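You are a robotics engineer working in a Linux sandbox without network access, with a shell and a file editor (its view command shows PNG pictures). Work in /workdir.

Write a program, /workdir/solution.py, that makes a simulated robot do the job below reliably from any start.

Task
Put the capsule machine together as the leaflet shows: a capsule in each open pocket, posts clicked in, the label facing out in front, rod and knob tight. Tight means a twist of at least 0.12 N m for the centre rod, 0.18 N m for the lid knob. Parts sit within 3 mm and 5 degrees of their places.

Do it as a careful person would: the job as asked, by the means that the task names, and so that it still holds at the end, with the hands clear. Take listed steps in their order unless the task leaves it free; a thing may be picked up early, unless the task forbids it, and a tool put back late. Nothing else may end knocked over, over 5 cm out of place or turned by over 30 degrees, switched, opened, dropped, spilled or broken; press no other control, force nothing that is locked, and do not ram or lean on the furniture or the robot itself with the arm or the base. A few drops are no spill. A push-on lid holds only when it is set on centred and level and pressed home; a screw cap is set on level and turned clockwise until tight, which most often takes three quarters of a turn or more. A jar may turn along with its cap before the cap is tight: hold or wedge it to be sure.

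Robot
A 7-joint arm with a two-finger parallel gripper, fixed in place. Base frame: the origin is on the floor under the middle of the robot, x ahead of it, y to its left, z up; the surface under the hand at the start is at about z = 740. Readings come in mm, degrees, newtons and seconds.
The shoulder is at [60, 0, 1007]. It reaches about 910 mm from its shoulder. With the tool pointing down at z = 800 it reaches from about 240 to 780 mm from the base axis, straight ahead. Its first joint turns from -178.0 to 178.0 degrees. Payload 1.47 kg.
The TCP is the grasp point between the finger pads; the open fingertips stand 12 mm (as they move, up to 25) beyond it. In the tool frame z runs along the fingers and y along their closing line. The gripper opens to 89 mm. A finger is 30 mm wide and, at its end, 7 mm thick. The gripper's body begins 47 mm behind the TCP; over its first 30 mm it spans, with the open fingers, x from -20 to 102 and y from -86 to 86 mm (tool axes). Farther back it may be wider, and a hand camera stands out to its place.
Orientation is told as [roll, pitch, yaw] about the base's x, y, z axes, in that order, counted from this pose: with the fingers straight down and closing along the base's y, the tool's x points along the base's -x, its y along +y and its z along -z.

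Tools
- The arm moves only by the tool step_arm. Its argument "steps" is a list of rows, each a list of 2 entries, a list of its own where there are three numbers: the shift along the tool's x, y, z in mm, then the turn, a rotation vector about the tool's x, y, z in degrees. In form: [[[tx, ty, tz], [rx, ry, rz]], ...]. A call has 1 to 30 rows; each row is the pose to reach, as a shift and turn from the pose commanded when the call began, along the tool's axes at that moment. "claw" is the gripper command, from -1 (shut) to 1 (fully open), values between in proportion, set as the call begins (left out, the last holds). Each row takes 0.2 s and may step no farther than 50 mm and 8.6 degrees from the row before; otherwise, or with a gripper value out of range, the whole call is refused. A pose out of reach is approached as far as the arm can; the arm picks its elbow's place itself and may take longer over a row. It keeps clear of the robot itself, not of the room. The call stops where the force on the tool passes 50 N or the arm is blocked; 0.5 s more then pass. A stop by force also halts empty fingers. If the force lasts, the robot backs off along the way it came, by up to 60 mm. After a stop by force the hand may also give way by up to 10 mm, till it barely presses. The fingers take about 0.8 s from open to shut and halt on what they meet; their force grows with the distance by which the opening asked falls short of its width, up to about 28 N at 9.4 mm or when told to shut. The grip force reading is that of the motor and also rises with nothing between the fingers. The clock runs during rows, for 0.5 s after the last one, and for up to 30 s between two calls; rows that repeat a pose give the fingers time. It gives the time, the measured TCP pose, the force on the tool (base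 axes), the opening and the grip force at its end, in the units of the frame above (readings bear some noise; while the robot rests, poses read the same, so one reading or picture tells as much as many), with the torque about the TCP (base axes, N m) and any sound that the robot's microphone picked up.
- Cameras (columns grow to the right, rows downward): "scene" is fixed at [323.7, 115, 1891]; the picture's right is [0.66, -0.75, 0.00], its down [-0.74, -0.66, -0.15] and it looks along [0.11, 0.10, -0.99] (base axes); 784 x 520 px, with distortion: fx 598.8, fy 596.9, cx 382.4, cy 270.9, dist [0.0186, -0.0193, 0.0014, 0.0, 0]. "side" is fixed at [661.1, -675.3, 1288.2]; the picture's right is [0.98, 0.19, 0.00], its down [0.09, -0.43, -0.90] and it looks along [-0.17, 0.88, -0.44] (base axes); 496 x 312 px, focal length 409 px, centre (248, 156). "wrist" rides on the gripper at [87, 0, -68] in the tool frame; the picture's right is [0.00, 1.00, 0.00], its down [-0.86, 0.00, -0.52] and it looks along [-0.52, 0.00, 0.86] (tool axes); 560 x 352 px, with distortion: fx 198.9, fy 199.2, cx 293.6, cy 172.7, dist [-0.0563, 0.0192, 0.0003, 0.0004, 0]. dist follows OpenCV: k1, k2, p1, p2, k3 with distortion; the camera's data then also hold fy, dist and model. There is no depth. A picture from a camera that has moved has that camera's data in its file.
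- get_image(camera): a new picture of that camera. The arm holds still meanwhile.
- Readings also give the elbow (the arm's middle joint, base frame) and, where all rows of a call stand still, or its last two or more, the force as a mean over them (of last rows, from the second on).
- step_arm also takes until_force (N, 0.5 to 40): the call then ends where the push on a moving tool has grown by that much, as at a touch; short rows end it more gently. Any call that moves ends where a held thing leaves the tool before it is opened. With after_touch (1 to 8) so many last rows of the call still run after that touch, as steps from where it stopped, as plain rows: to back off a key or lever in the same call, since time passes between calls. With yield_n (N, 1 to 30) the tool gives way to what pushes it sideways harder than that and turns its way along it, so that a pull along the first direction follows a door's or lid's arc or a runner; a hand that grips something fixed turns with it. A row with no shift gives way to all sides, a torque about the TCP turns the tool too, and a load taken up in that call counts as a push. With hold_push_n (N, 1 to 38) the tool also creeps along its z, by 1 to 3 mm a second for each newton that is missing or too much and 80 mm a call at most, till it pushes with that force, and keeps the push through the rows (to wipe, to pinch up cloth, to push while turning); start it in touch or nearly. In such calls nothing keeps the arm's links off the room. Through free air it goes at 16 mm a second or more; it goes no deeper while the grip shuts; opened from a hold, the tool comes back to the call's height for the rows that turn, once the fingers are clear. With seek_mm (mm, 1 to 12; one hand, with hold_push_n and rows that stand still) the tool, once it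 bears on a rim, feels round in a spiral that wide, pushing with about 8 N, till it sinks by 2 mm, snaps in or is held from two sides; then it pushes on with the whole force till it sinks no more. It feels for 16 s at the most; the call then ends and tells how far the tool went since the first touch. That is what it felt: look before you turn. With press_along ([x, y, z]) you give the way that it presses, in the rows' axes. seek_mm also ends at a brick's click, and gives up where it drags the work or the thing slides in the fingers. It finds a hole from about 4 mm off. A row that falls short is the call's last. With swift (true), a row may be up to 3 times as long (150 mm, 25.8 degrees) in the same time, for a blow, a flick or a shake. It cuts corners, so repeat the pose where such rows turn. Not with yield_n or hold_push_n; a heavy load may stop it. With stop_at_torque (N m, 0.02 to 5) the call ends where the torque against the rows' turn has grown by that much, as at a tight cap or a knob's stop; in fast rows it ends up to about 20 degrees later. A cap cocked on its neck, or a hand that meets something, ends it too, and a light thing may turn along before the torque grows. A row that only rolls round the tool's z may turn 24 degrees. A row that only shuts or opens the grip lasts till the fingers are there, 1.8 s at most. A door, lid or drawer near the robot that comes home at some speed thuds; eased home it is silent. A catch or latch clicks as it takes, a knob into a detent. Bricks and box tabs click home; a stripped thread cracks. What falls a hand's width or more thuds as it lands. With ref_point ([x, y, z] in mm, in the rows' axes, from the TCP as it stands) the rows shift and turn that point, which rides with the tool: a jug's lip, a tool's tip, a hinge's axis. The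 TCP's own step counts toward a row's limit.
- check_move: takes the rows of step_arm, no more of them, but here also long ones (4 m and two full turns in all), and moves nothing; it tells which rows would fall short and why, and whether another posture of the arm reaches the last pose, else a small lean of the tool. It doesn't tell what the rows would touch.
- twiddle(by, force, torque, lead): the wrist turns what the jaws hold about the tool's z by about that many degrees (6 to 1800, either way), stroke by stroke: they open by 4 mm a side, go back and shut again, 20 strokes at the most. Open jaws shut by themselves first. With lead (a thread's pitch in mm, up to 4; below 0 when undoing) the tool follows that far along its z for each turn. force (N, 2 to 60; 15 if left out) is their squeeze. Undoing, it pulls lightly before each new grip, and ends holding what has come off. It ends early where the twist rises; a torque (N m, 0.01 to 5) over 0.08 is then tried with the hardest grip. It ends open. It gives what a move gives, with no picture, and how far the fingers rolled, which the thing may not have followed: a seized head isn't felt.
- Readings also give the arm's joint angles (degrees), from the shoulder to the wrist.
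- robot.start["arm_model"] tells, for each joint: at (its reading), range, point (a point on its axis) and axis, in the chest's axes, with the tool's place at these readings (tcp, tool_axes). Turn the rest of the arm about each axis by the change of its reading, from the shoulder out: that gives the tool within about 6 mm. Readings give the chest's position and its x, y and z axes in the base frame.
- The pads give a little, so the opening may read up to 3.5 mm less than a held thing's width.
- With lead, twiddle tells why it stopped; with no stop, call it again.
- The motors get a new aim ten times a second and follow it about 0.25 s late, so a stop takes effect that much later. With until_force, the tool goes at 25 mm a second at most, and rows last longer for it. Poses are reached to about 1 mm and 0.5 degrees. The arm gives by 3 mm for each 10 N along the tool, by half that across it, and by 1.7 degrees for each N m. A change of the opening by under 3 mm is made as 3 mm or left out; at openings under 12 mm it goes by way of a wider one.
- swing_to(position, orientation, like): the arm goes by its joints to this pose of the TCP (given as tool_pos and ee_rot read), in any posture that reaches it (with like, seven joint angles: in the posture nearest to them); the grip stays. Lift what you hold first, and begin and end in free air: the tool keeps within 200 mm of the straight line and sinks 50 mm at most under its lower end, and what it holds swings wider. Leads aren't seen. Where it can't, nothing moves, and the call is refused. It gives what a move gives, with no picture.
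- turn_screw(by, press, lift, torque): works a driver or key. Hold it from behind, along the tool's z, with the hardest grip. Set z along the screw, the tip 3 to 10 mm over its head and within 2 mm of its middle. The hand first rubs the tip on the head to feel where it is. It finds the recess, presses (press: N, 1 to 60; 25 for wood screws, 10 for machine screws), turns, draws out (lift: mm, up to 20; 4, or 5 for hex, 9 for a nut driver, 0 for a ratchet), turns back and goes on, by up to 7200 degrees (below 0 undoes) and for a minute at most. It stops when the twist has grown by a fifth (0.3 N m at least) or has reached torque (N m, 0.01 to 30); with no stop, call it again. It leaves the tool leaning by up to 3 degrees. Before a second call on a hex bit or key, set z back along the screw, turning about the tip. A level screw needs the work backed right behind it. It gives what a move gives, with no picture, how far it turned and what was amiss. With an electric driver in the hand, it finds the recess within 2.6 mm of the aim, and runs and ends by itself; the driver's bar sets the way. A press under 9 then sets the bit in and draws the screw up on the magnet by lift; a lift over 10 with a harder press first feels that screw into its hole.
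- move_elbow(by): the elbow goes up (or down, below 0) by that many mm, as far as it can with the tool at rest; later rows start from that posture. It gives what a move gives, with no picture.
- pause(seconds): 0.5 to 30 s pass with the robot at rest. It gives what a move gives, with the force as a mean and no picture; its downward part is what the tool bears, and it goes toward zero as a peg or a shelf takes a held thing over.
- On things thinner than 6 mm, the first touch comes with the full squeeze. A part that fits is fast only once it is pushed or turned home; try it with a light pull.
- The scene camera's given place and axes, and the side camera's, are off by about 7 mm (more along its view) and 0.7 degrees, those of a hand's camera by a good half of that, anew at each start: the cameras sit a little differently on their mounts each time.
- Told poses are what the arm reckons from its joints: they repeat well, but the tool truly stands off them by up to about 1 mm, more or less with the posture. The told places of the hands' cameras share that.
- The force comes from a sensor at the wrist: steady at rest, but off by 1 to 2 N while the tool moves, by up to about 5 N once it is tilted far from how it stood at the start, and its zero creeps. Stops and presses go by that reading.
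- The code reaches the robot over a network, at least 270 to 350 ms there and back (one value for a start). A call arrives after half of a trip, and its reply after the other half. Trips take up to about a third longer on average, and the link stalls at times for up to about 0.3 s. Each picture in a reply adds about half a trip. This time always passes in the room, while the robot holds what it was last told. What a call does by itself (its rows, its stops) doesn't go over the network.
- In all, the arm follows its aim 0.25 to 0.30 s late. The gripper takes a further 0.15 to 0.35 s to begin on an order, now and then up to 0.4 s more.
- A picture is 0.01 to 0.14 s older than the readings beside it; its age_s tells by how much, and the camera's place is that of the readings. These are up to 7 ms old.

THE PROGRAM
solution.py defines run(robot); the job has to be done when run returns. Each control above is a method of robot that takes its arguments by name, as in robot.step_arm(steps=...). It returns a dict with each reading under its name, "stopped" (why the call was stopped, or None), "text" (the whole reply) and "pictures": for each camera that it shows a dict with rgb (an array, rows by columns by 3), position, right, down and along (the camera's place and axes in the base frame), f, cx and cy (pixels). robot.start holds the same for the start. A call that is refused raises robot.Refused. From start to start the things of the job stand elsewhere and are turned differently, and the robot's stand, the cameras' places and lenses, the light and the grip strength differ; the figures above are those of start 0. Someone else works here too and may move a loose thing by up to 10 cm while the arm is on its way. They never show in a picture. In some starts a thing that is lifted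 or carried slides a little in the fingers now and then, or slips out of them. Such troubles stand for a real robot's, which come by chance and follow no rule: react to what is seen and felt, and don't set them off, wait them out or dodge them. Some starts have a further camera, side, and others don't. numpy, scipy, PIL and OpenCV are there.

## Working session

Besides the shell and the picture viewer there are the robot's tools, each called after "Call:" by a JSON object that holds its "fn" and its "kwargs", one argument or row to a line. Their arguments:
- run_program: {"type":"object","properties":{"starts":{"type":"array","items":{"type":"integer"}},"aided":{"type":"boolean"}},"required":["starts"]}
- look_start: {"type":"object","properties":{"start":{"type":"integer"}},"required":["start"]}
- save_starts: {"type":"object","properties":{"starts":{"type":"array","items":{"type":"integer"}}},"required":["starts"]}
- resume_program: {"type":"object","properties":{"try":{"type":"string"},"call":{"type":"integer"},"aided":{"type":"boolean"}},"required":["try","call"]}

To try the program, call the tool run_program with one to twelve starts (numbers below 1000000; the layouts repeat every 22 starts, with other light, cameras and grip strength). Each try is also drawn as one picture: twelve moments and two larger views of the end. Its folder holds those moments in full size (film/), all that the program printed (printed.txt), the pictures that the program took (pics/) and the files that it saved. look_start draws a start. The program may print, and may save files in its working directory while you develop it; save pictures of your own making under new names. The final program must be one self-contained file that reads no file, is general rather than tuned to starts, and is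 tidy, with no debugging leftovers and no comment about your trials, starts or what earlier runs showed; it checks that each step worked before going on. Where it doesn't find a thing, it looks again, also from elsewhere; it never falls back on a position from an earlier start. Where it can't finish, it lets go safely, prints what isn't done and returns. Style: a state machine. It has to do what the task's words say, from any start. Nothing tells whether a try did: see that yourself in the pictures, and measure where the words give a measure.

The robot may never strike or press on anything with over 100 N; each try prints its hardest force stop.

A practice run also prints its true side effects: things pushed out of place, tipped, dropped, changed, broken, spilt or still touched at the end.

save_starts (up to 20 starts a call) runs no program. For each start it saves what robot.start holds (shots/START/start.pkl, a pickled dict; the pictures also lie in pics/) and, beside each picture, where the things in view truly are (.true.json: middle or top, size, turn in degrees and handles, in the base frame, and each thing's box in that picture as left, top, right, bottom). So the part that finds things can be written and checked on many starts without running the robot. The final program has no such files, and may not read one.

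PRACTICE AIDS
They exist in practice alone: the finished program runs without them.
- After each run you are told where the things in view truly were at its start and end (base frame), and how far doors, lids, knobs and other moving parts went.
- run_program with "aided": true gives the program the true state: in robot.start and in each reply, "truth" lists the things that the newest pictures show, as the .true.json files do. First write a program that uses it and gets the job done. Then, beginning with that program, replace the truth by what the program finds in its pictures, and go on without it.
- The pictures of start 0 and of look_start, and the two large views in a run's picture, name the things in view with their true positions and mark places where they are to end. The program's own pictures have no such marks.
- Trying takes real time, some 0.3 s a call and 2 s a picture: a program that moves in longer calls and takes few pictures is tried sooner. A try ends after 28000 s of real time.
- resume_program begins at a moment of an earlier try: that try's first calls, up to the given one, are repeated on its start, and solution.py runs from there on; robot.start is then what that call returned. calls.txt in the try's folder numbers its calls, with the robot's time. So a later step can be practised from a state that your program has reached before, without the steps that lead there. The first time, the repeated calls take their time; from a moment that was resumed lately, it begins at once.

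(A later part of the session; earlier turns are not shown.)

```bash
cd /workdir && sed -n 1,470p dev/src/7_job.py
```

```text
# ---------------------------------------------------------------- the parts and where they are

DECK_TOP = 99.0
THREAD_PITCH = 1.0
GLIMPSED = 0.33    # the least quality of a fit that is worth a closer look
SEEN = 0.45        # that counts where a thing is expected
SURE = 0.6         # and where it is not


class Part:
    def __init__(self, name, shape, place=None, slot=None, base=None, symmetry=None):
        self.name, self.shape = name, shape
        self.place = place    # where it belongs, in the body's frame
        self.seat = place     # where it was seen to sit, in the body's frame
        self.slot = slot      # where it waits, in the rack's frame
        self.base = base      # the part with some play that it goes onto
        self.symmetry = shape.symmetry if symmetry is None else symmetry
        self.pose = None      # in the base frame, while it is not in the machine
        self.seated = False
        self.done = False


def leaflet_order():
    deck = Part("deck plate", DECK, frame(z=DECK_TOP - 5))
    wheel = Part("capsule wheel", WHEEL, frame(z=DECK_TOP), base=deck)
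    rod = Part("centre rod", ROD, frame(z=71), ROD_SLOT, base=deck)
    return [
        Part("coin drawer", DRAWER, frame(-32, -12, 10)),
        Part("coin mechanism", MECHANISM, frame(-30, -72.6, 42)),
        deck,
        wheel,
        Part("brush plate", BRUSH, frame(38, 0, DECK_TOP), base=deck),
        *[Part(f"capsule {i}", CAPSULE, frame(*POCKETS[i], DECK_TOP), base=wheel) for i in (1, 2, 3)],
        rod,
        *[Part(f"post {i + 1}", POST, frame(*SOCKETS[i], 88), POST_SLOTS[i]) for i in range(4)],
        Part("front pane", PANE, frame(0, -71, 100), PANE_SLOTS[0], symmetry=1),
        *[Part(f"plain pane {i}", PANE, frame(yaw=90 * i) @ frame(0, -71, 100), PANE_SLOTS[i])
          for i in (1, 2, 3)],
        Part("lid", LID, frame(z=193), symmetry=2),
        Part("lid knob", KNOB, frame(z=218.6), base=rod),
    ]


def stands_on_table(pose):
    return tilt_of(pose) < 4 and abs(pose[2, 3] - TABLE) < 2.5


class Scene:
    """What is known about the things on the table."""

    def __init__(self):
        self.table = None
        self.body, self.leaflet = Part("machine body", BODY), Part("leaflet", LEAFLET)
        self.rack = Part("rack", RACK)
        self.parts = leaflet_order()
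        self.everything = [self.body, self.leaflet, self.rack, Part("brush stand", STAND), *self.parts]
        self.fixtures = [(PEDESTAL, frame(z=TABLE))]

    def things(self, *left_out):
        return self.fixtures + [(p.shape, self.body.pose @ p.seat if p.seated else p.pose)
                                for p in self.everything if p.pose is not None and p not in left_out]

    def place_of(self, part):
        play = part.base.seat @ inverse(part.base.place) if part.base else np.eye(4)
        return self.body.pose @ play @ part.place

    def slots_for(self, part):
        return [self.rack.pose @ p.slot for p in self.parts if p.shape is part.shape and p.slot is not None]

    def in_rack(self, part, pose):
        return tilt_of(pose) < 10 and any(gap(pose, slot)[0] < 6 for slot in self.slots_for(part))

    def free_slots(self, part):
        taken = [rider.pose for rider in self.riders(self.rack) if rider is not part]
        return [slot for slot in self.slots_for(part) if all(gap(slot, pose)[0] > 6 for pose in taken)]

    def riders(self, thing):
        if thing is self.rack:
            return [p for p in self.parts if not p.seated and p.pose is not None and self.in_rack(p, p.pose)]
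        return [p for p in self.parts if p.seated and thing is self.body]

    def put(self, thing, pose):
        """Notes a thing's new pose; what stands in the rack goes along with it."""
        if thing is self.rack and thing.pose is not None:
            pose = min(look_alikes(pose, 2), key=lambda alike: gap(alike, thing.pose)[1])
            for rider in self.riders(thing):
                rider.pose = pose @ inverse(thing.pose) @ rider.pose
        thing.pose = pose

    def take_stock(self, pictures, shapes=tuple(PATCHES), left_out=None):
        """Finds whatever stands on the table and does not show clearly where it is believed to be."""
        for shape, thing in itertools.product(shapes, self.everything):
            if thing.shape is not shape or thing.seated or thing in (self.body, left_out):
                continue
            others, quality = self.things(thing, left_out, *self.riders(thing)), 0.0
            if thing.pose is not None:
                views = by_view(pictures, thing.pose[:3, 3])
                pose, quality = locate(views, shape, [thing.pose], 6, others=others) if views else (thing.pose, 1.0)
                if quality > SEEN:
                    self.put(thing, pose)
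            found = sightings(pictures, shape, self.table, others) if quality < 0.8 else []
            if found and found[0][1] > quality + 0.15: log(f"stock {thing.name} {quality:.2f} {show(found[0][0])} q {[round(q, 2) for _, q in found[:3]]}")  #D
            if found and found[0][1] > max(SEEN, quality + 0.15):
                self.put(thing, found[0][0])

    def find_machine(self, pictures):
        """Whether the machine, as far as it is built, shows at or near its pose."""
        riders = self.riders(self.body)
        machine = merged([(BODY, np.zeros(3)), *((p.shape, p.seat[:3, 3]) for p in riders if p.shape is not PANE)])
        before, others = self.body.pose, self.things(self.body, *riders)
        views = by_view(pictures, before[:3, 3])
        fits = [locate(views, machine, [before], 6, others=others) if views else (before, 1.0)]
        for seed in (seed for view in views for seed in view.blobs("red", TABLE + 80, 3000, 90000)):
            if max(quality for _, quality in fits) < SEEN and np.linalg.norm(seed - before[:3, 3]) < 250:
                fits.append(locate(views, machine, all_turns(machine, seed), 30, keep=6))
        pose, quality = max(fits, key=lambda fit: fit[1])
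        log(f"machine q {quality:.2f} {show(inverse(before) @ pose)}")  #D
        if quality > GLIMPSED and gap(pose, before)[0] > 2:
            self.body.pose = pose
        return quality > GLIMPSED

    def is_covered(self):
        return any(part.seated for part in self.parts if part.shape is LID)

    def fill_rack(self, pictures):
        """Tells from the label, if that shows, which way the rack stands and where its contents are."""
        options = list(itertools.product(look_alikes(self.rack.pose, 2), PANE_SLOTS, look_alikes(np.eye(4), 2)))
        shares = [label_share(pictures, rack @ slot @ turn) for rack, slot, turn in options]
        log(f"label {np.argmax(shares)} {np.sort(np.round(shares, 2))[-2:]}")  #D
        if max(shares) < 0.15:
            return False
        self.rack.pose, slot, turn = options[np.argmax(shares)]
        slots = [slot @ turn, *(other for other in PANE_SLOTS if other is not slot)]
        for pane, slot in zip((p for p in self.parts if p.shape is PANE), slots):
            pane.slot = slot
        for part in self.parts:
            if part.slot is not None:
                part.pose = self.rack.pose @ part.slot
        return True

    def track(self, thing, pictures, part):
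        """Follows small shifts of the body or the rack; tells whether it is still there, as far as that shows."""
        if self.is_covered() or (part.shape is LID and len(pictures) == 1):
            return True
        pose, quality = refine(pictures, BODY if thing is self.body else SLOTTED_RACK, thing.pose,
                               (2, 2, 0, 0, 0, 1), self.things(thing), reaches=(5, 3, 2, 1.5, 1.2))
        log(f"body q {quality:.2f} {thing.name} {show(inverse(thing.pose) @ pose)}")  #D
        is_there = quality > (SEEN if thing is self.body else SURE)
        if is_there:
            self.put(thing, pose)
        return is_there or len(by_view(pictures, thing.pose[:3, 3] + thing.shape.height * UP)) == 0

    def measure(self, pictures, part, guess):
        """Fits a loose part near a pose, with as much freedom as its way of resting leaves it."""
        shape, others = part.shape, self.things(part)
        if part.slot is not None and tilt_of(guess) < 9:
            level = TABLE + part.slot[2, 3] if self.in_rack(part, guess) else guess[2, 3]
            foot = frame(*carry(guess, [0, 0, 7])[:2], level + 7, yaw_of(guess))
            if shape is PANE:
                leaning = [foot @ frame(roll=lean) @ frame(z=-7) for lean in np.arange(-8, 8.1, 0.5)]
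                starts, spread = search(pictures[0], shape, leaning, 1, 8), (2, 0.7, 0, 1, 0, 1)
            else:
                starts, spread = [foot @ frame(z=-7)], (3, 3, 0, 1, 1, 2)
                starts += [start for picture in pictures for start in search(picture, shape, starts, 9)]
            pose, quality = max((refine(pictures, shape, start, spread, others, foot, (2, 1.5, 1.2, 1.2))
                                 for start in starts), key=lambda fit: fit[1], default=(guess, 0.0))
            if shape is not PANE:
                pose = frame(*carry(pose, [0, 0, shape.height - 13])[:2], level, yaw_of(pose))
        else:
            level = stands_on_table(guess) and shape is not BRUSH
            start = frame(*guess[:2, 3], TABLE, yaw_of(guess)) if level else guess
            middle = frame(*carry(start, shape.middle))
            starts = [middle @ frame(yaw=turn) @ inverse(middle) @ start for turn in (0, -5, 5, -10, 10)]
            pose, quality = locate(pictures, shape, starts, 8, ON_TABLE if level else ANY_WAY, others)
        if len(pictures) > 1:
            free, support = refine(pictures, shape, pose, (4, 4, 4, 3, 3, 3), others, reaches=(5, 4, 3, 2, 1.5, 1.2))
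            support *= colour_worth(pictures, shape, free, others)
            pose, quality = (free, support) if support > max(quality + 0.15, SURE) else (pose, quality)
        if tilt_of(pose) > TIPPED:
            flat, support = locate(pictures, shape, [flattened(shape, pose, others)], 5, ON_TABLE, others)
            if support > quality - 0.08 and np.linalg.norm(carry(flat - pose, shape.middle)) < 8:
                pose, quality = flat, support
        if not part.symmetry:
            pose = pose @ frame(yaw=yaw_of(inverse(pose) @ guess))
        return pose, quality

    def sits_in_place(self, pictures, part):
        """Whether the pictures show a part at its place; if so, notes just how it sits."""
        place, proud = self.place_of(part), HANDLING[part.shape].proud
        spread, others = (2, 2, 0, 0, 0, 3 * bool(part.symmetry)), self.things(part)
        starts = [shifted(place, rise * UP) for rise in np.linspace(proud, 0, int(proud / 2) + 1)]
        starts += search(pictures[0], part.shape, starts, 3)
        pose, quality = max((refine(pictures, part.shape, start, spread, others) for start in starts),
                            key=lambda fit: fit[1] - 0.03 * np.linalg.norm((fit[0] - place)[:2, 3]))
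        log(f"placed q {quality:.2f} {show(inverse(place) @ pose)}", pictures, [(part.shape, pose)])  #D
        pose[2, 3] = place[2, 3]
        distance, angle = gap(pose, place)
        quality *= colour_worth(pictures, part.shape, pose, others) > 0.5
        part.seated = quality > (SURE if part.shape in (PANE, ROD) else SEEN) and distance < 3 + bool(proud) and angle < 6
        if part.seated:
            part.seat, part.pose = inverse(self.body.pose) @ pose, pose
        return part.seated

    def likeliest(self, pictures, part, guesses, decoys):
        """The best fit near any of guesses. Edges of other things don't count, nor do poses within them."""
        shape, others = part.shape, self.things(part)
        rests = {picture: unexplained(picture, others, self.table) for picture in pictures}
        best = None, 0.0
        for guess in guesses:
            views = by_view(pictures, carry(guess, shape.middle))[:3]
            if not views:
                continue
            pose, quality = self.measure(views, part, guess)
            views = [rests[view] for view in views]
            quality = min(quality, 0.05 + refine(views, shape, pose, (0.1, 0.1, 0, 0, 0, 0), others, reaches=(1.2,))[1])
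            points = [carry(pose, visible_edges(p, shape, pose, others)[0]) for p in views]
            own = np.concatenate([p.lookup(p.clear, p.project(shown)) for p, shown in zip(views, points)])
            quality *= min(1.0, own.sum() / (0.3 * len(own) + 10))
            if not self.in_rack(part, pose) and gap(pose, self.place_of(part))[0] > 10:
                skin = carry(pose, shape.skin)
                support = min(distance_to(skin, others, 30).min(), skin[:, 2].min() - TABLE)
                quality *= np.interp(support, [-6, -2, 8, 20], [0.3, 1, 1, 0.3])
            quality *= 0.7 ** sum(np.linalg.norm(carry(pose, shape.middle) - decoy) < 10 for decoy in decoys)
            best = max(best, (pose, quality), key=lambda fit: fit[1])
        return best

    def seek(self, close, wide, part, near, decoys, random):
        """The likeliest pose of a part that may be anywhere, but most likely near a point, and its quality."""
        pictures = close + wide
        for rider in self.riders(self.rack):
            views = by_view(pictures, carry(rider.pose, rider.shape.middle))[:3]
            pose, quality = self.measure(views, rider, rider.pose) if views and rider is not part else (None, 0.0)
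            if quality > SEEN and self.in_rack(rider, pose):
                rider.pose = pose
        shape, others = part.shape, self.things(part)
        guesses = [shifted(self.place_of(part), HANDLING[shape].proud * UP), *self.free_slots(part)]
        if part.pose is not None:
            guesses.append(part.pose)
        if part.slot is None:
            guesses += [pose for pose, _ in sightings(pictures, shape, self.table, others)[:3]]
        pose, quality = self.likeliest(pictures, part, guesses, decoys)
        trail = f"{quality:.2f}"  #D
        grid = table_grid(self.table, 10, 15)
        nearby = [(close, grid[np.linalg.norm((grid - near)[:, :2], axis=1) < 150])] if close else []
        for views, seeds in (*nearby, (wide, grid)):
            if quality < 0.75 and len(seeds):
                hunted = self.likeliest(pictures, part, hunt(views, shape, seeds, self.table, others, random), decoys)
                trail += f" {hunted[1]:.2f}"  #D
                pose, quality = hunted if hunted[1] > quality + 0.05 else (pose, quality)
        log(f"search {trail} {pose is not None and show(pose)}", pictures, [(shape, pose)] * (pose is not None))  #D
        return pose, quality

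    def way_round(self, pictures, part):
        """Which way round a found part lies, and the quality of the fit."""
        guesses = flips(part.shape, part.pose)
        if part.shape in SQUAT:
            ground = grounded([carry(part.pose, part.shape.middle)], self.things(part))[0]
            attitudes = [frame(), frame(pitch=180), *(frame(yaw=yaw, pitch=90) for yaw in range(0, 360, 30))]
            guesses += [laid_on(part.shape, ground, attitude) for attitude in attitudes]
        pose, quality = self.likeliest(pictures, part, guesses, [])
        if part.shape is PANE and pose is not None:
            worth = (lambda flip: label_match(pictures, flip)) if part.symmetry == 1 else (lambda flip: flip[2, 2])
            pose = max(flips(PANE, pose), key=worth)
        if part.shape is MECHANISM and pose is not None:
            pose = max(flips(MECHANISM, pose)[::3], key=lambda flip: coin_slot_match(pictures, flip))
        log(f"confirm {quality:.2f} {pose is not None and show(pose)}", pictures, [(part.shape, pose)] * (pose is not None))  #D
        return pose, quality

# ---------------------------------------------------------------- the state machine

PATIENCE = 10    # setbacks with one part before the job is given up
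HOVER = 16.0    # height over the first rim at which a carried part is measured
PECKS = [np.zeros(3), *(radius * heading(360 * k / count + 180 * (k % 2))
                        for radius, count in ((0.9, 4), (1.5, 8), (2.4, 12)) for k in range(count))]


class Job:
    """Each state is a method that returns the next state; a Setback leads to the state recover."""

    def __init__(self, robot):
        self.robot, self.arm, self.scene = robot, Arm(robot), Scene()
        self.random = np.random.default_rng(0)
        self.part = None         # the part that is being fitted
        self.setbacks = 0        # with this part
        self.mishaps = 0         # setbacks since it was last picked up
        self.last_seen = None    # a point near which it should be
        self.decoys = []         # points at which something else looked like it
        self.grip = None
        self.held = None         # its pose in the tool's frame
        self.first_held = None   # the same as the fingers shut
        self.is_felt = False     # its height in the fingers has been felt since
        self.source = None       # the pose from which it was taken
        self.turn = None         # which of its place's look-alike turns it goes to
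        self.aside = None        # the pose at which it is put down instead, for a new grip
        self.misfit = False      # it has to come out of its place again

    def run(self):
        state = self.survey
        while state is not None:
            self.arm.is_wary = self.setbacks > 0
            try:
                state = state()
            except (Setback, self.robot.Refused) as trouble:
                log("SETBACK")  #D
                print(f"{self.part.name if self.part else 'survey'}: {trouble}")
                self.setbacks += 1
                state = self.recover if self.setbacks <= PATIENCE + 4 else None
        left = [part.name for part in self.scene.parts if not part.done]
        print("Not done: " + ", ".join(left) if left else "The capsule machine is assembled.")

    # ---- states

    def survey(self):
        """Looks over the table, calibrates the hand camera on the machine body and finds the parts."""
        arm, scene = self.arm, self.scene
        arm.camera.correction = np.eye(4)
        pictures = self.sweep()
        scene.table = table_outline(pictures)
        if scene.table is None:
            raise Setback("the table does not show")
        found = [fit for picture in pictures for fit in sightings([picture], BODY, scene.table, [])]
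        body, support = calibrate(pictures, max(found, key=lambda fit: fit[1])[0]) if found else (None, 0.0)
        if support < SEEN:
            raise Setback("the machine body does not show")
        scene.body.pose = body
        scene.leaflet.pose = find_leaflet(pictures, scene.table, arm.kinematics.shoulder)
        scene.take_stock(pictures, [RACK])
        if scene.rack.pose is None:
            raise Setback("the rack does not show")
        if not scene.fill_rack(pictures):
            loaded = [*scene.things(), (Shape([box(143, 80, 0, 170)]), scene.rack.pose)]
            pictures += [arm.look_at(carry(side, [0, 0, 80]), 300, yaw_of(side) + 90, loaded, pitches=(-20, -10, -30))
                         for side in look_alikes(scene.rack.pose, 2)]
            if not scene.fill_rack(pictures):
                raise Setback("the label does not show")
        pictures += self.look_around(carry(body, [0, 0, 100]), 200, (135, 45, -45, -135))
        body, support = calibrate(pictures, body)
        if support < 0.6:
            raise Setback("the machine body does not show clearly")
        scene.body.pose, scene.table = facing_front(pictures, body), table_outline(pictures[:3])
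        log(f"calibrated {support:.2f} {show(arm.camera.correction)} body {show(scene.body.pose)} leaflet {scene.leaflet.pose is not None}")  #D
        scene.take_stock(pictures)
        scene.fixtures += [(SURROUNDINGS, frame(*(a + b) / 2, TABLE, bearing(b - a) - 90))
                           for a, b in table_sides(scene.table)[:2]]
        return self.next_part

    def next_part(self):
        if self.part is not None:
            self.part.done = True
        checkpoint(self)  #D
        self.part = next((part for part in self.scene.parts if not part.done), None)
        if self.part is None:
            return self.finish
        log(f"=== {self.part.name}")  #D
        self.setbacks, self.mishaps, self.decoys, self.misfit, self.arm.sounds = 0, 0, [], False, ""
        self.last_seen = None if self.part.pose is None else self.part.pose[:3, 3]
        return self.sight_rod if self.part.shape is KNOB else self.approach

    def sight_rod(self):
        """Measures where the tip of the rod is, since the rod may lean a little."""
        scene, rod = self.scene, self.part.base
        place = scene.body.pose @ rod.place
        pictures = self.look_around(carry(place, ROD.height * UP), 160, (110, 0, -110))
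        fits = [refine(pictures, ROD_TIP, shifted(place, offset), (2, 2, 2, 0, 0, 0), scene.things(rod))
                for offset in [(0, 0), *oblong(1.5, 1.5)]]
        pose, quality = max(fits, key=lambda fit: fit[1])
        log(f"tip q {quality:.2f} {show(inverse(place) @ pose)}", pictures, [(ROD_TIP, pose)])  #D
        if quality > SEEN:
            rod.seat = inverse(scene.body.pose) @ shifted(place, (pose - place)[:2, 3])
        return self.approach

    def find(self):
        """Looks for the part all over the table and where it was last seen, then closely at what is found."""
        part, scene = self.part, self.scene
        wide = self.sweep()
        if not scene.find_machine(wide):
            raise Setback("the machine does not show")
        scene.take_stock(wide, left_out=part)
        if self.last_seen is None and part.shape in PATCHES:
            glimpses = sightings(wide, part.shape, scene.table, scene.things(part))
            self.last_seen = glimpses[0][0][:3, 3] if glimpses else None
        close = [] if self.last_seen is None else self.look_closely()
        if self.sits_right(close):
            return self.secure
        part.pose, quality = scene.seek(close, wide, part, self.last_seen, self.decoys, self.random)
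        if quality < GLIMPSED:
            part.pose = None
            raise Setback("it does not show anywhere")
        middle = carry(part.pose, part.shape.middle)
        if not close or np.linalg.norm((middle - self.last_seen)[:2]) > 50:
            before, self.last_seen = self.last_seen, middle
            close = self.look_closely()
            self.last_seen = before
            if self.sits_right(close):
                return self.secure
        part.pose, quality = scene.way_round(close, part)
        if quality < max(SURE - 0.03 * len(self.decoys), SEEN):
            part.pose = None
            self.decoys.append(middle)
            raise Setback("what looked like it is something else")
        self.last_seen = middle
        return self.approach

    def approach(self):
        """Measures the part from close by, and plans how to take it."""
        part, arm, scene = self.part, self.arm, self.scene
        if part.pose is None:
            return self.find
        if not self.plan(grips(part.shape)):
            return self.make_room
        tool = part.pose @ self.grip.tool
        point, yaw = carry(tool, self.grip.pinch[:3, 3]), yaw_of(tool @ frame(yaw=90)) - 90
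        yaws = [yaw]
        if part.shape is BRUSH or not stands_on_table(part.pose):
            yaws.insert(0, yaw + np.copysign(75, (arm.kinematics.azimuth(point) - yaw) % 360 - 180))
        pictures = [arm.look_at(point, 170, each, scene.things()) for each in yaws][::-1]
        if scene.in_rack(part, part.pose) and not scene.track(scene.rack, pictures, part) and self.setbacks % 3 < 2:
            raise Setback("the rack is not where it was")
        pose, quality = scene.measure(pictures, part, part.pose)
        log(f"close q {quality:.2f} change {show(inverse(part.pose) @ pose)} at {show(pose)}", pictures, [(part.shape, pose)])  #D
        if quality < SEEN + 0.05 - 0.03 * self.setbacks:
            raise Setback("it is not where it was seen")
        distance, angle = gap(part.pose, pose)
        part.pose, self.last_seen = pose, carry(pose, part.shape.middle)
        if (distance > 3 or angle > 4 or tilt_of(pose) > TIPPED) and not self.plan(grips(part.shape)):
            return self.make_room
        return self.grasp

    def make_room(self):
        return self.slide_pane if self.part.shape is PANE and abs(self.part.pose[2, 1]) > 0.7 else self.slide

    def slide(self):
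        """Draws a part that cannot be gripped into the open by its top."""
        part, scene = self.part, self.scene
        middle, skin = carry(part.pose, part.shape.middle), carry(part.pose, part.shape.skin)
        others = scene.things(part)
        options = [sliding_moves([middle[:2], middle[:2] + 70 * unit((spot - middle)[:2])])
                   for spot in free_spots(scene.table, self.arm.kinematics.shoulder, others, middle, 8)]
        options.sort(key=lambda moves: hindrance(skin, moves, others))
        top = skin[skin[:, 2] > skin[:, 2].max() - 3].mean(0)
        has_moved = not scene.in_rack(part, part.pose) and self.drag(options, top, 0, 4)
        raise Setback("it was slid into the open" if has_moved else "there is no way to grip it")

    def slide_pane(self):
        """Draws a flat pane along till its top edge overhangs the table. If need be, it is first turned in the open."""
        part, scene, kinematics = self.part, self.scene, self.arm.kinematics
        middle, skin, others = carry(part.pose, PANE.middle), carry(part.pose, PANE.skin), scene.things(part)
        if self.raising(part.pose).play > 3 and self.mishaps < 2 and abs(middle[2] - TABLE) < 8:
            return self.raise_pane
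        ends = [end for end in ledges(scene.table, kinematics.shoulder)
                if self.mishaps < 2 or np.linalg.norm(end - middle) > 60]
        least, route, turn = np.inf, None, 0
        for (cost, way), angle in itertools.product(roomy_routes(scene.table, kinematics, others, skin, middle, ends),
                                                    sorted(range(-180, 180, 15), key=abs)):
            cost += 2 * abs(angle) + 150 * bool(angle)
            play = self.raising(frame(*way[-1], angle) @ shifted(part.pose, -middle)).play if cost < least else 0
            cost += 50 * max(14 - play, 0)
            if play > 6 and cost < least:
                least, route, turn = cost, way, angle
        if route is None:
            raise Setback("there is no room at the table's edge")
        if turn:
            spots = free_spots(scene.table, kinematics.shoulder, others, middle)
            route = roomy_routes(scene.table, kinematics, others, skin, middle, spots)[0][1]
        self.mishaps = 0
        if not self.drag([sliding_moves(route, turn)], middle + 2 * UP, WIDE_OPEN, 6):
            return self.slide
        raise Setback("it lies flat and was slid along")

    def raise_pane(self):
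```

```bash
cd /workdir && sed -n 470,930p dev/src/7_job.py
```

```text
    def raise_pane(self):
        """Tips up a pane that overhangs the table's edge, and shuts the fingers on it."""
        part, arm, things = self.part, self.arm, self.scene.things()
        raising = self.raising(part.pose)
        part.pose, way = raising.pane, raising.way
        self.mishaps += 1
        if not self.plan([raising.grip]):
            raise Setback("there is no way to raise it")
        part.pose = raising.pane
        arm.set_jaws(RAISING_OPENING)
        arm.travel(way[0], things)
        if not arm.follow([row for a, b in zip(way, way[1:]) for row in between(a, b, 4, 2)], until_force=6):
            raise Setback("the fingers ran into something")
        log(f"raised play {raising.play:.0f} F {arm.reply['ft_force']}", [arm.picture()], [(PANE, part.pose)])  #D
        self.shut_on(self.grip)
        return self.lift

    def grasp(self):
        """Shuts the fingers on the part. On corners of the lid's ten-sided boss, they go on to its flats."""
        part, arm = self.part, self.arm
        self.close_on(part.pose, self.grip)
        if part.shape is LID and arm.opening > self.grip.width + 1 and self.mishaps < 2:
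            self.mishaps += 1
            arm.set_jaws(self.grip.loose)
            self.withdraw(self.grip.depth + 20)
            part.pose = part.pose @ frame(yaw=90)
            return self.approach
        return self.lift

    def lift(self):
        part, arm = self.part, self.arm
        self.source, self.mishaps, self.misfit, self.is_felt = part.pose, 0, False, False
        miss = carry(inverse(arm.pose), (part.pose @ self.grip.tool)[:3, 3])
        self.held = self.first_held = frame(miss[0], 0, miss[2]) @ inverse(self.grip.tool)
        arm.gripped = arm.opening
        log(f"grip w {arm.opening} F {arm.reply['ft_force']} miss {miss.round(1)}")  #D
        in_rack, bearing_before = self.scene.in_rack(part, self.source), arm.reply["ft_force"][2]
        if in_rack and part.shape is PANE:    # it would wedge in its slot if it came up leaning
            waist = self.source @ frame(z=7)
            arm.move(frame(*waist[:3, 3], yaw_of(waist)) @ inverse(waist) @ arm.aim, 3)
        start = arm.aim
        if not arm.move(shifted(start, HANDLING[part.shape].draw * UP), 10):
            raise Setback("it does not come up")
        log(f"lifted F {arm.reply['ft_force']}")  #D
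        if in_rack and arm.reply["ft_force"][2] < bearing_before - 3.5:
            arm.move(start, 4, until_force=12)
            self.let_go()
            raise Setback("it sticks in the rack")
        return self.settle if part.shape is PANE and not in_rack else self.bring

    def settle(self):
        """Sets the foot of a long part on the table, to feel how far it has slid in the fingers.
        A pane, which then stands square by itself, is gripped anew."""
        part, arm, others = self.part, self.arm, self.scene.things(self.part)
        pose = best_station(arm.kinematics, self.stopovers(True)[1], self.grip, self.grip.loose, 45, others)[1]
        self.is_felt = True
        if pose is None:
            return self.bring
        target = pose @ inverse(self.first_held)
        arm.travel(shifted(target, 45 * UP), others, carry(self.held, part.shape.skin))
        for _ in range(2):
            arm.move(shifted(target, -12 * UP), 2, until_force=3.5)
        log(f"settled {(arm.pose - target)[2, 3]:.1f} fit {show(inverse(self.first_held) @ self.held)}")  #D
        if part.shape is PANE:
            arm.gripped, self.first_held, target = 0.0, inverse(self.grip.tool), pose @ self.grip.tool
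            arm.set_jaws(self.grip.loose)
            arm.move(shifted(arm.aim, (target - arm.aim)[2, 3] * UP), 4, until_force=6)
            arm.move(target, 4, until_force=6)
            self.shut_on(self.grip)
            arm.gripped = arm.opening
        self.held = self.first_held = self.first_held @ frame(z=(target - arm.pose)[2, 3])
        arm.move(shifted(arm.aim, 25 * UP), 10)
        return self.bring

    def bring(self):
        """Carries the part over its goal, and measures there how it sits in the hand."""
        part, arm, scene = self.part, self.arm, self.scene
        hover = shifted(self.goal() @ inverse(self.held), (self.catches()[0] + HOVER) * UP)
        arm.travel(hover, scene.things(part), carry(self.held, part.shape.skin))
        picture = arm.picture()
        doubt = 0.7 if self.mishaps or self.is_felt else 2
        self.held = fit_in_hand(picture, part.shape, self.first_held, self.grip.pinch, doubt, not self.is_felt)
        part.pose = picture.tool @ self.held
        if part.slot is not None and not self.is_felt and gap(self.held, self.first_held)[0] > 3:
            return self.settle
        if self.aside is None and not scene.track(scene.body, [picture], part):
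            self.mishaps += 1
            raise Setback("the machine is not where it was")
        if self.aside is not None and scene.in_rack(part, self.aside):
            slot = inverse(scene.rack.pose) @ self.aside
            scene.track(scene.rack, [picture], part)
            self.aside = scene.rack.pose @ slot
        return self.insert

    def insert(self):
        """Lowers the part by feel; where it catches on a rim, tries again a little to the side."""
        part, arm, handling = self.part, self.arm, HANDLING[self.part.shape]
        goal, catches = self.goal(), np.array(self.catches())
        slack = max(catches.min() - 15, handling.proud + 3.3)
        if self.aside is not None:
            slack = max(slack, 6 if self.scene.in_rack(part, goal) else 20)
        stretch = (3, 0.7, 0) if part.shape is PANE else (1, 1, 0)
        height = catches[0] + HOVER - 3
        for peck in PECKS[:13 if self.setbacks == 0 else None]:
            target = shifted(goal @ inverse(self.held), carry(frame(yaw=yaw_of(goal)), peck * stretch))
            start = shifted(target, height * UP)
            lifted = shifted(arm.aim, max(start[2, 3] - arm.aim[2, 3], 0) * UP)
            arm.follow([*between(arm.aim, lifted, 10, 5), *between(lifted, start, 10, 3)])
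            height = self.sink(target, catches, 4)
            if height > slack and abs(catches - height).min() > 4:
                height = self.sink(target, catches, 11)
            log(f"sunk {show(inverse(goal) @ arm.pose @ self.held)} F {arm.reply['ft_force']} M {arm.reply['moment']}")  #D
            if height < -5:
                raise Setback("it meets nothing where its seat should be")
            if height < slack:
                break
            height += 3.5
        else:
            raise Setback("it does not go in")
        in_line = np.linalg.norm((arm.pose - goal)[:2, 3]) < 2 and tilt_of(arm.pose @ POINT_DOWN) < 2
        return self.screw if handling.torque and in_line and self.aside is None else self.release

    def release(self):
        self.let_go()
        self.arm.set_jaws(self.grip.loose)
        self.withdraw(self.grip.depth + 20)
        if self.aside is None:
            return self.check
        raise Setback("it was put down for a new grip")

    def check(self):
        """Looks whether the part sits in its place."""
        part, scene = self.part, self.scene
        stopped_short = (part.pose - scene.place_of(part))[2, 3] > 3.5 and not HANDLING[part.shape].proud
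        picture = self.arm.picture()
        scene.track(scene.body, [picture], part)
        if not scene.sits_in_place([picture], part):
            raise Setback("it does not show in its place")
        return self.probe if stopped_short else self.secure

    def secure(self):
        last_steps = {ROD: self.screw, KNOB: self.screw, POST: self.click, PANE: self.probe}
        return last_steps.get(self.part.shape, self.next_part)

    def probe(self):
        """Feels whether the part has gone all the way in."""
        self.misfit = self.feel_top() > 2.5
        self.withdraw(20)
        if self.misfit:
            raise Setback("it does not go all the way in")
        return self.read_label if self.part.shape is PANE and self.part.symmetry == 1 else self.next_part

    def read_label(self):
        pane, things = self.part.pose, self.scene.things()
        pictures = [self.arm.look_at(carry(pane, LABEL.mean(0)), 200, yaw_of(side) + 90, things)
                    for side in look_alikes(pane, 2)]
        outward, inward = (label_match(pictures, side) for side in look_alikes(pane, 2))
        log(f"reads {outward:.2f} {inward:.2f}", pictures, [(PANE, pane)])  #D
        self.misfit = inward > outward + 0.2
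        if self.misfit:
            raise Setback("its label faces in")
        return self.next_part

    def click(self):
        """Presses on the post with the shut fingers, harder step by step, till it is heard to click."""
        arm = self.arm
        before = self.feel_top()
        for _ in range(12):
            if "snap" in arm.sounds or "click" in arm.sounds or arm.reply["ft_force"][2] > 40:
                break
            arm.move(shifted(arm.aim, -3 * UP), 1.5)
        log(f"press F {arm.reply['ft_force']} {arm.pose[2, 3]:.1f} {arm.sounds}")  #D
        after = self.feel_top(again=True)
        self.withdraw(20)
        if after > 2.5 or not ("snap" in arm.sounds or "click" in arm.sounds or after < max(before - 1, 0.8)):
            self.misfit = after > 4 or self.setbacks % 2 == 1
            raise Setback("it does not click in")
        return self.next_part

    def screw(self):
        """Turns the rod or the knob by its top, stroke by stroke, till it is hard to turn."""
        part, arm, handling = self.part, self.arm, HANDLING[self.part.shape]
        if arm.gripped:
            self.let_go()
            part.seated = True
        else:
            rise = self.feel_top()
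            self.withdraw(20)
            self.take_in_place(grips(part.shape)[:1], rise)
        for _ in range(int(handling.proud / THREAD_PITCH / 2.5) + 3):
            arm.call("twiddle", by=900, lead=THREAD_PITCH, torque=handling.torque)
            log(f"twiddle {arm.pose[2, 3]:.1f} {extra(arm.reply)}")  #D
            if arm.stopped:
                break
        verdict = arm.stopped
        arm.set_jaws(self.grip.loose)
        self.withdraw(self.grip.depth + 20)
        self.scene.track(self.scene.body, [arm.picture()], part)
        rise = self.feel_top()
        self.withdraw(20)
        if rise > 2.2:
            self.take_in_place(grips(part.shape)[:1], rise)
            self.misfit = bool(verdict) or rise > handling.proud - 1
            if verdict:
                arm.call("twiddle", by=-900, lead=-THREAD_PITCH)
            raise Setback("it does not screw down")
        return self.tighten

    def tighten(self):
        """Gives the last twist in small steps, and measures it at rest. The rod's thin shaft would
        slip in the fingers, so it is taken by its collar."""
        arm, shape = self.arm, self.part.shape
        asked = HANDLING[shape].torque
        collar = [Grip(ROD, frame(z=72, pitch=tilt), 22, -np.sign(tilt) * 9, 6) for tilt in (-40, -50, 55)]
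        self.grip, pose = self.station(collar if shape is ROD else grips(shape)[:9], 0)
        self.reach_round(pose, self.grip)
        axis = frame(*carry(arm.pose, self.grip.pinch[:3, 3]))
        zero, torques = arm.torque_about(axis), [0.0]
        self.shut_on(self.grip)
        while len(torques) < 30 and min(torques[-2:]) < asked + 0.06 and torques[-1] < asked + 0.12:
            arm.follow([axis @ frame(yaw=-turn) @ inverse(axis) @ arm.aim for turn in (0.5, 1, 1)])
            torques.append(arm.torque_about(axis) - zero)
        arm.set_jaws(self.grip.loose)
        torque = max(torques) - max(arm.torque_about(axis) - zero, 0)
        log(f"torques {np.round(torques, 2).tolist()} zero {zero:.2f} {arm.torque_about(axis):.2f} -> {torque:.2f}")  #D
        self.withdraw(self.grip.depth + 20)
        if torque < asked + 0.03:
            raise Setback("it is not tight yet")
        print(f"{self.part.name}: tight at {torque:.2f} N m")
        return self.next_part

    def recover(self):
        """With the part in hand, tries once more and then puts it back; else draws back and looks anew."""
        arm = self.arm
        if arm.gripped:
            self.mishaps += 1
            if self.mishaps > 1 or self.setbacks > PATIENCE:
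                self.aside = self.resting_place()
            if self.mishaps < 5 and self.setbacks < PATIENCE + 3:
                return self.settle if self.part.slot is not None and self.mishaps % 2 else self.bring
            arm.move(shifted(arm.aim, (TABLE - arm.aim[2, 3]) * UP), 4, until_force=4)
        if self.held is not None:
            self.let_go()
        if arm.opening < WIDE_OPEN - 5:
            arm.set_jaws(max(arm.opening + 7, 14))
            self.withdraw(45)
        if self.setbacks > PATIENCE:
            return self.finish
        return self.survey if self.part is None else self.find

    def finish(self):
        self.arm.rise_to(TABLE + 380)

    # ---- what the states share

    def sweep(self):
        """Pictures of the whole table from high up, from a little elsewhere after each setback."""
        arm = self.arm
        overview = Picture(self.robot.start["pictures"]["scene"], Camera())
        green = overview.on_level(np.argwhere(overview.colours["green"])[::20, ::-1], TABLE)
        ahead = np.percentile(arm.kinematics.azimuth(green), [3, 97]).mean() + (0, 8, -8)[self.setbacks % 3]
        side = np.copysign(36, arm.kinematics.azimuth(arm.pose[:3, 3]) - ahead)
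        pictures = []
        for azimuth in (ahead + side, ahead, ahead - side):
            eye = arm.kinematics.shoulder + 475 * heading(azimuth)
            pose = frame(*eye[:2], TABLE + 440, azimuth + 180, 33) @ POINT_DOWN @ frame(*-arm.camera.mount[:3, 3])
            room = room_for(hand(WIDE_OPEN).skin, [pose], self.scene.things())[0]
            arm.travel(shifted(pose, max(TRAVEL_ROOM + 5 - room, 0) * UP), self.scene.things())
            pictures.append(arm.picture())
        return pictures

    def look_around(self, point, distance, turns):
        facing, pictures = self.arm.kinematics.azimuth(point) + 180, []
        for turn in turns:
            pictures.append(self.arm.look_at(point, distance, facing + turn, self.scene.things(),
                                             pitches=(15, 0, 30, 50, 70), unlike=pictures))
        return pictures

    def look_closely(self):
        spot = grounded([self.last_seen], self.scene.things(self.part))[0] + 20 * UP
        distance = 190 if self.part.shape in SQUAT and self.setbacks % 2 == 0 else 250
        return self.look_around(spot, distance, 25 * (self.setbacks % 3 - 1) + np.array([100, 0, -100]))

    def sits_right(self, pictures):
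        """Whether close pictures show the part in its place after all."""
        part, scene = self.part, self.scene
        part.seated = False
        top = carry(scene.place_of(part), part.shape.height * UP)
        views = [p for p in by_view(pictures, top) if np.linalg.norm((p.pose[:3, 3] - top)[:2]) < 170]
        return (len(views) > 1 and scene.track(scene.body, views, part)
                and not self.misfit and scene.sits_in_place(views, part))

    def stopovers(self, is_held=False):
        """Poses at which the part may be put down: in the rack, standing, leaning and lying."""
        part, scene, kinematics = self.part, self.scene, self.arm.kinematics
        slots = [pose for slot in scene.free_slots(part) for pose in look_alikes(slot, part.shape.symmetry)]
        points = free_spots(scene.table, kinematics.shoulder, scene.things(part), part.pose[:3, 3])
        standing = [laid_on(part.shape, point, frame(yaw=yaw)) for point in points for yaw in range(0, 360, 45)]
        leaning = [laid_on(part.shape, point, frame(yaw=yaw, pitch=pitch))
                   for point in points for yaw in range(0, 360, 45) for pitch in (25, -25) if part.shape in SQUAT]
        lying = [laid_on(part.shape, point, frame(yaw=kinematics.azimuth(point) + yaw, pitch=90) @ frame(yaw=side))
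                 for yaw, point, side in itertools.product((45, -45, 0, 90, -90), points, range(0, 360, 90))
                 if side * (part.shape.symmetry or 4) < 360]
        return slots, standing * (is_held or part.slot is None), leaning, lying * (part.shape is not PANE)

    def plan(self, options):
        """Chooses a grip that leads to the part's place or, failing that, to a spot for a better grip."""
        part, kinematics, handling = self.part, self.arm.kinematics, HANDLING[self.part.shape]
        place, others = self.scene.place_of(part), self.scene.things(part)
        others = [(shape, frame(*pose[:3, 3], yaw_of(pose)) if shape is PANE and tilt_of(pose) < 10 else pose)
                  for shape, pose in others]    # panes that lean in their slots give way
        slots, standing, leaning, lying = self.stopovers()

        def choice(some, source, targets, rise=handling.draw + 5):
            return targets and choose_grip(kinematics, part.shape, some, look_alikes(source, part.symmetry),
                                           targets, rise, others)

        def upright_choice(some, source):
            return (choice(some, source, look_alikes(place, part.symmetry), handling.catches[0] + HOVER)
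                    or choice(some, source, slots) or choice(some, source, standing) or choice(some, source, leaning))

        chosen = upright_choice(options, part.pose)
        if not chosen:
            options = [grip for grip in options if choice([grip], part.pose, look_alikes(part.pose, part.symmetry))]
            legs = (choice(options, part.pose, [pose]) for pose in lying
                    if gap(pose, part.pose)[0] > 40 or pose[:3, 2] @ part.pose[:3, 2] < 0.9)
            chosen = next((leg for leg in legs if leg and upright_choice(grips(part.shape), leg[2])), None)
        if chosen:
            self.grip, part.pose, target = chosen
            self.turn, self.aside = inverse(place) @ target, target if gap(place, target)[0] > 1 else None
            log(f"plan grip {show(self.grip.tool @ POINT_DOWN)} pinch {self.grip.pinch[[0, 2], 3].round()} {'' if self.aside is None else show(target)}")  #D
        return bool(chosen)

    def resting_place(self):
        """Where to put down a part that does not go in; after a failure there, anywhere in the open."""
        part, scene, kinematics = self.part, self.scene, self.arm.kinematics
        others, rise = scene.things(part), HANDLING[part.shape].draw + 5
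        for poses in itertools.islice(filter(None, self.stopovers()), self.mishaps // 4, None):
            pose = best_station(kinematics, poses, self.grip, self.grip.loose, rise, others)[1]
            if pose is not None:
                return pose
        return laid_on(part.shape, free_spots(scene.table, kinematics.shoulder, others, part.pose[:3, 3])[0], self.source)

    def raising(self, flat):
        """The best way to tip up the pane if it lies at a pose; a plain pane has two edges to choose from."""
        alikes = [flip for flip in flips(PANE, flat) if flip[2, 1] * flat[2, 1] > 0][:self.part.symmetry]
        return max((Raising(self.arm.kinematics, self.scene.table, alike, grip, self.scene.things(self.part))
                    for alike in alikes for grip in grips(PANE)[:2]), key=lambda option: option.play)

    def drag(self, options, top, opening, push):
        """Bears on a point of the part and takes it through the first of some runs of moves that is in reach."""
        part, arm, scene = self.part, self.arm, self.scene
        ways = (pressing_way(arm.kinematics, moves, top, opening, scene.things(part)) for moves in options)
        tools = next(filter(len, ways), None)
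        if tools is None:
            return False
        log(f"slide {len(tools)} of {len(options[0])} opening {opening} to {show(tools[-1] @ inverse(tools[0]) @ part.pose)}")  #D
        arm.set_jaws(opening)
        arm.travel(shifted(tools[0], 30 * UP), scene.things())
        arm.move(shifted(tools[0], -8 * UP), 2, until_force=3)
        tools = [*[tools[0]] * 5, *tools]
        for first in range(0, len(tools), 15):
            rows = [shifted(tool, (arm.aim - tool)[2, 3] * UP) for tool in tools[first:first + 15]]
            arm.follow(rows, hold_push_n=push, press_along=(-arm.aim[2, :3]).tolist())
            log(f"slid {np.round(gap(arm.pose, rows[-1]), 1)} F {arm.reply['ft_force']} M {arm.reply['moment']}")  #D
            if arm.stopped or np.linalg.norm(arm.reply["ft_force"][:2]) > 2 * push + 3:
                break
        part.pose = shifted(arm.pose, (tools[0] - arm.pose)[2, 3] * UP) @ inverse(tools[0]) @ part.pose
        self.last_seen = carry(part.pose, part.shape.middle)
        self.withdraw(30)
        return True

    def goal(self):
        return self.scene.place_of(self.part) @ self.turn if self.aside is None else self.aside

    def catches(self):
        handling = HANDLING[self.part.shape]
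        return handling.catches if self.aside is None else (handling.draw - 12,)

    def reach_round(self, pose, grip):
        """Slides the open fingers onto a part at a pose."""
        arm, tool = self.arm, pose @ grip.tool
        arm.set_jaws(grip.wide)
        arm.travel(tool @ frame(z=-grip.depth - 12), self.scene.things())
        if not arm.move(tool, 4, until_force=6) and gap(arm.pose, tool)[0] > 3:
            raise Setback("the fingers ran into something")

    def shut_on(self, grip):
        self.arm.set_jaws(0)
        if abs(self.arm.opening - grip.width) > 1.5 + 0.05 * grip.width:
            raise Setback(f"the fingers shut to {self.arm.opening} mm instead of {grip.width} mm")

    def close_on(self, pose, grip):
        self.reach_round(pose, grip)
        self.shut_on(grip)

    def station(self, options, rise):
        """The first of some grips that reaches the part in its place, and the part's pose for it."""
        poses = look_alikes(shifted(self.scene.body.pose @ self.part.seat, rise * UP), self.part.symmetry)
        for grip in options:
            pose = best_station(self.arm.kinematics, poses, grip, grip.wide, 15, self.scene.things(self.part))[1]
            if pose is not None:
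                return grip, pose
        raise Setback("it cannot be reached in its place")

    def take_in_place(self, options, rise):
        self.grip, pose = self.station(options, rise)
        self.close_on(pose, self.grip)

    def feel_top(self, again=False):
        """Sets the shut fingertips on the part and tells how far it stands over its place."""
        arm, shape = self.arm, self.part.shape
        if again:
            arm.move(shifted(arm.pose, 4 * UP))
        else:
            self.grip, pose = self.station(fingertips_on(shape), 0)
            arm.set_jaws(0)
            arm.travel(shifted(pose @ self.grip.tool, (HANDLING[shape].proud + 8) * UP), self.scene.things())
        arm.move(shifted(arm.aim, -24 * UP), 1.2, until_force=3.5)
        rise = (arm.pose @ self.grip.pinch - self.scene.place_of(self.part))[2, 3] - shape.height
        log(f"top {rise:.1f} F {arm.reply['ft_force']} lean {tilt_of(arm.pose @ POINT_DOWN):.0f}")  #D
        if rise < -4:
            self.misfit = True
            raise Setback("it is not in its place")
        return rise

    def sink(self, target, catches, force):
        """Goes down till the push has grown by force, slowly near each rim; tells the height over target."""
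        heights = [self.arm.aim[2, 3] - target[2, 3]]
        while heights[-1] > -8:
            near_rim = abs(np.r_[catches, HANDLING[self.part.shape].proud] - heights[-1] + 3).min() < 6
            heights.append(heights[-1] - (1.5 if near_rim else 4))
        if len(heights) > 1:
            self.arm.follow([shifted(target, height * UP) for height in heights[1:]], until_force=force)
        return self.arm.pose[2, 3] - target[2, 3]

    def let_go(self):
        """Notes that the part no longer rides with the hand."""
        self.part.pose = self.arm.pose @ self.held
        self.last_seen = carry(self.part.pose, self.part.shape.middle)
        if not self.arm.gripped:
            self.part.pose = None
        self.arm.gripped, self.held = 0.0, None

    def withdraw(self, distance):
        """Draws the fingers back and opens them wide as soon as there is room."""
        arm = self.arm
        back = arm.aim @ frame(z=-distance)
        higher = [shifted(back, rise * UP) for rise in range(20, 160, 20)]
        room = room_for(hand(WIDE_OPEN).skin, higher, self.scene.things())
        arm.follow([*between(arm.aim, back, 15, 5), *between(back, higher[np.argmax(room > 5)], 20, 5)])
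        arm.set_jaws(WIDE_OPEN)


def run(robot):
    return debug_run(robot)  #D
    Job(robot).run()
```

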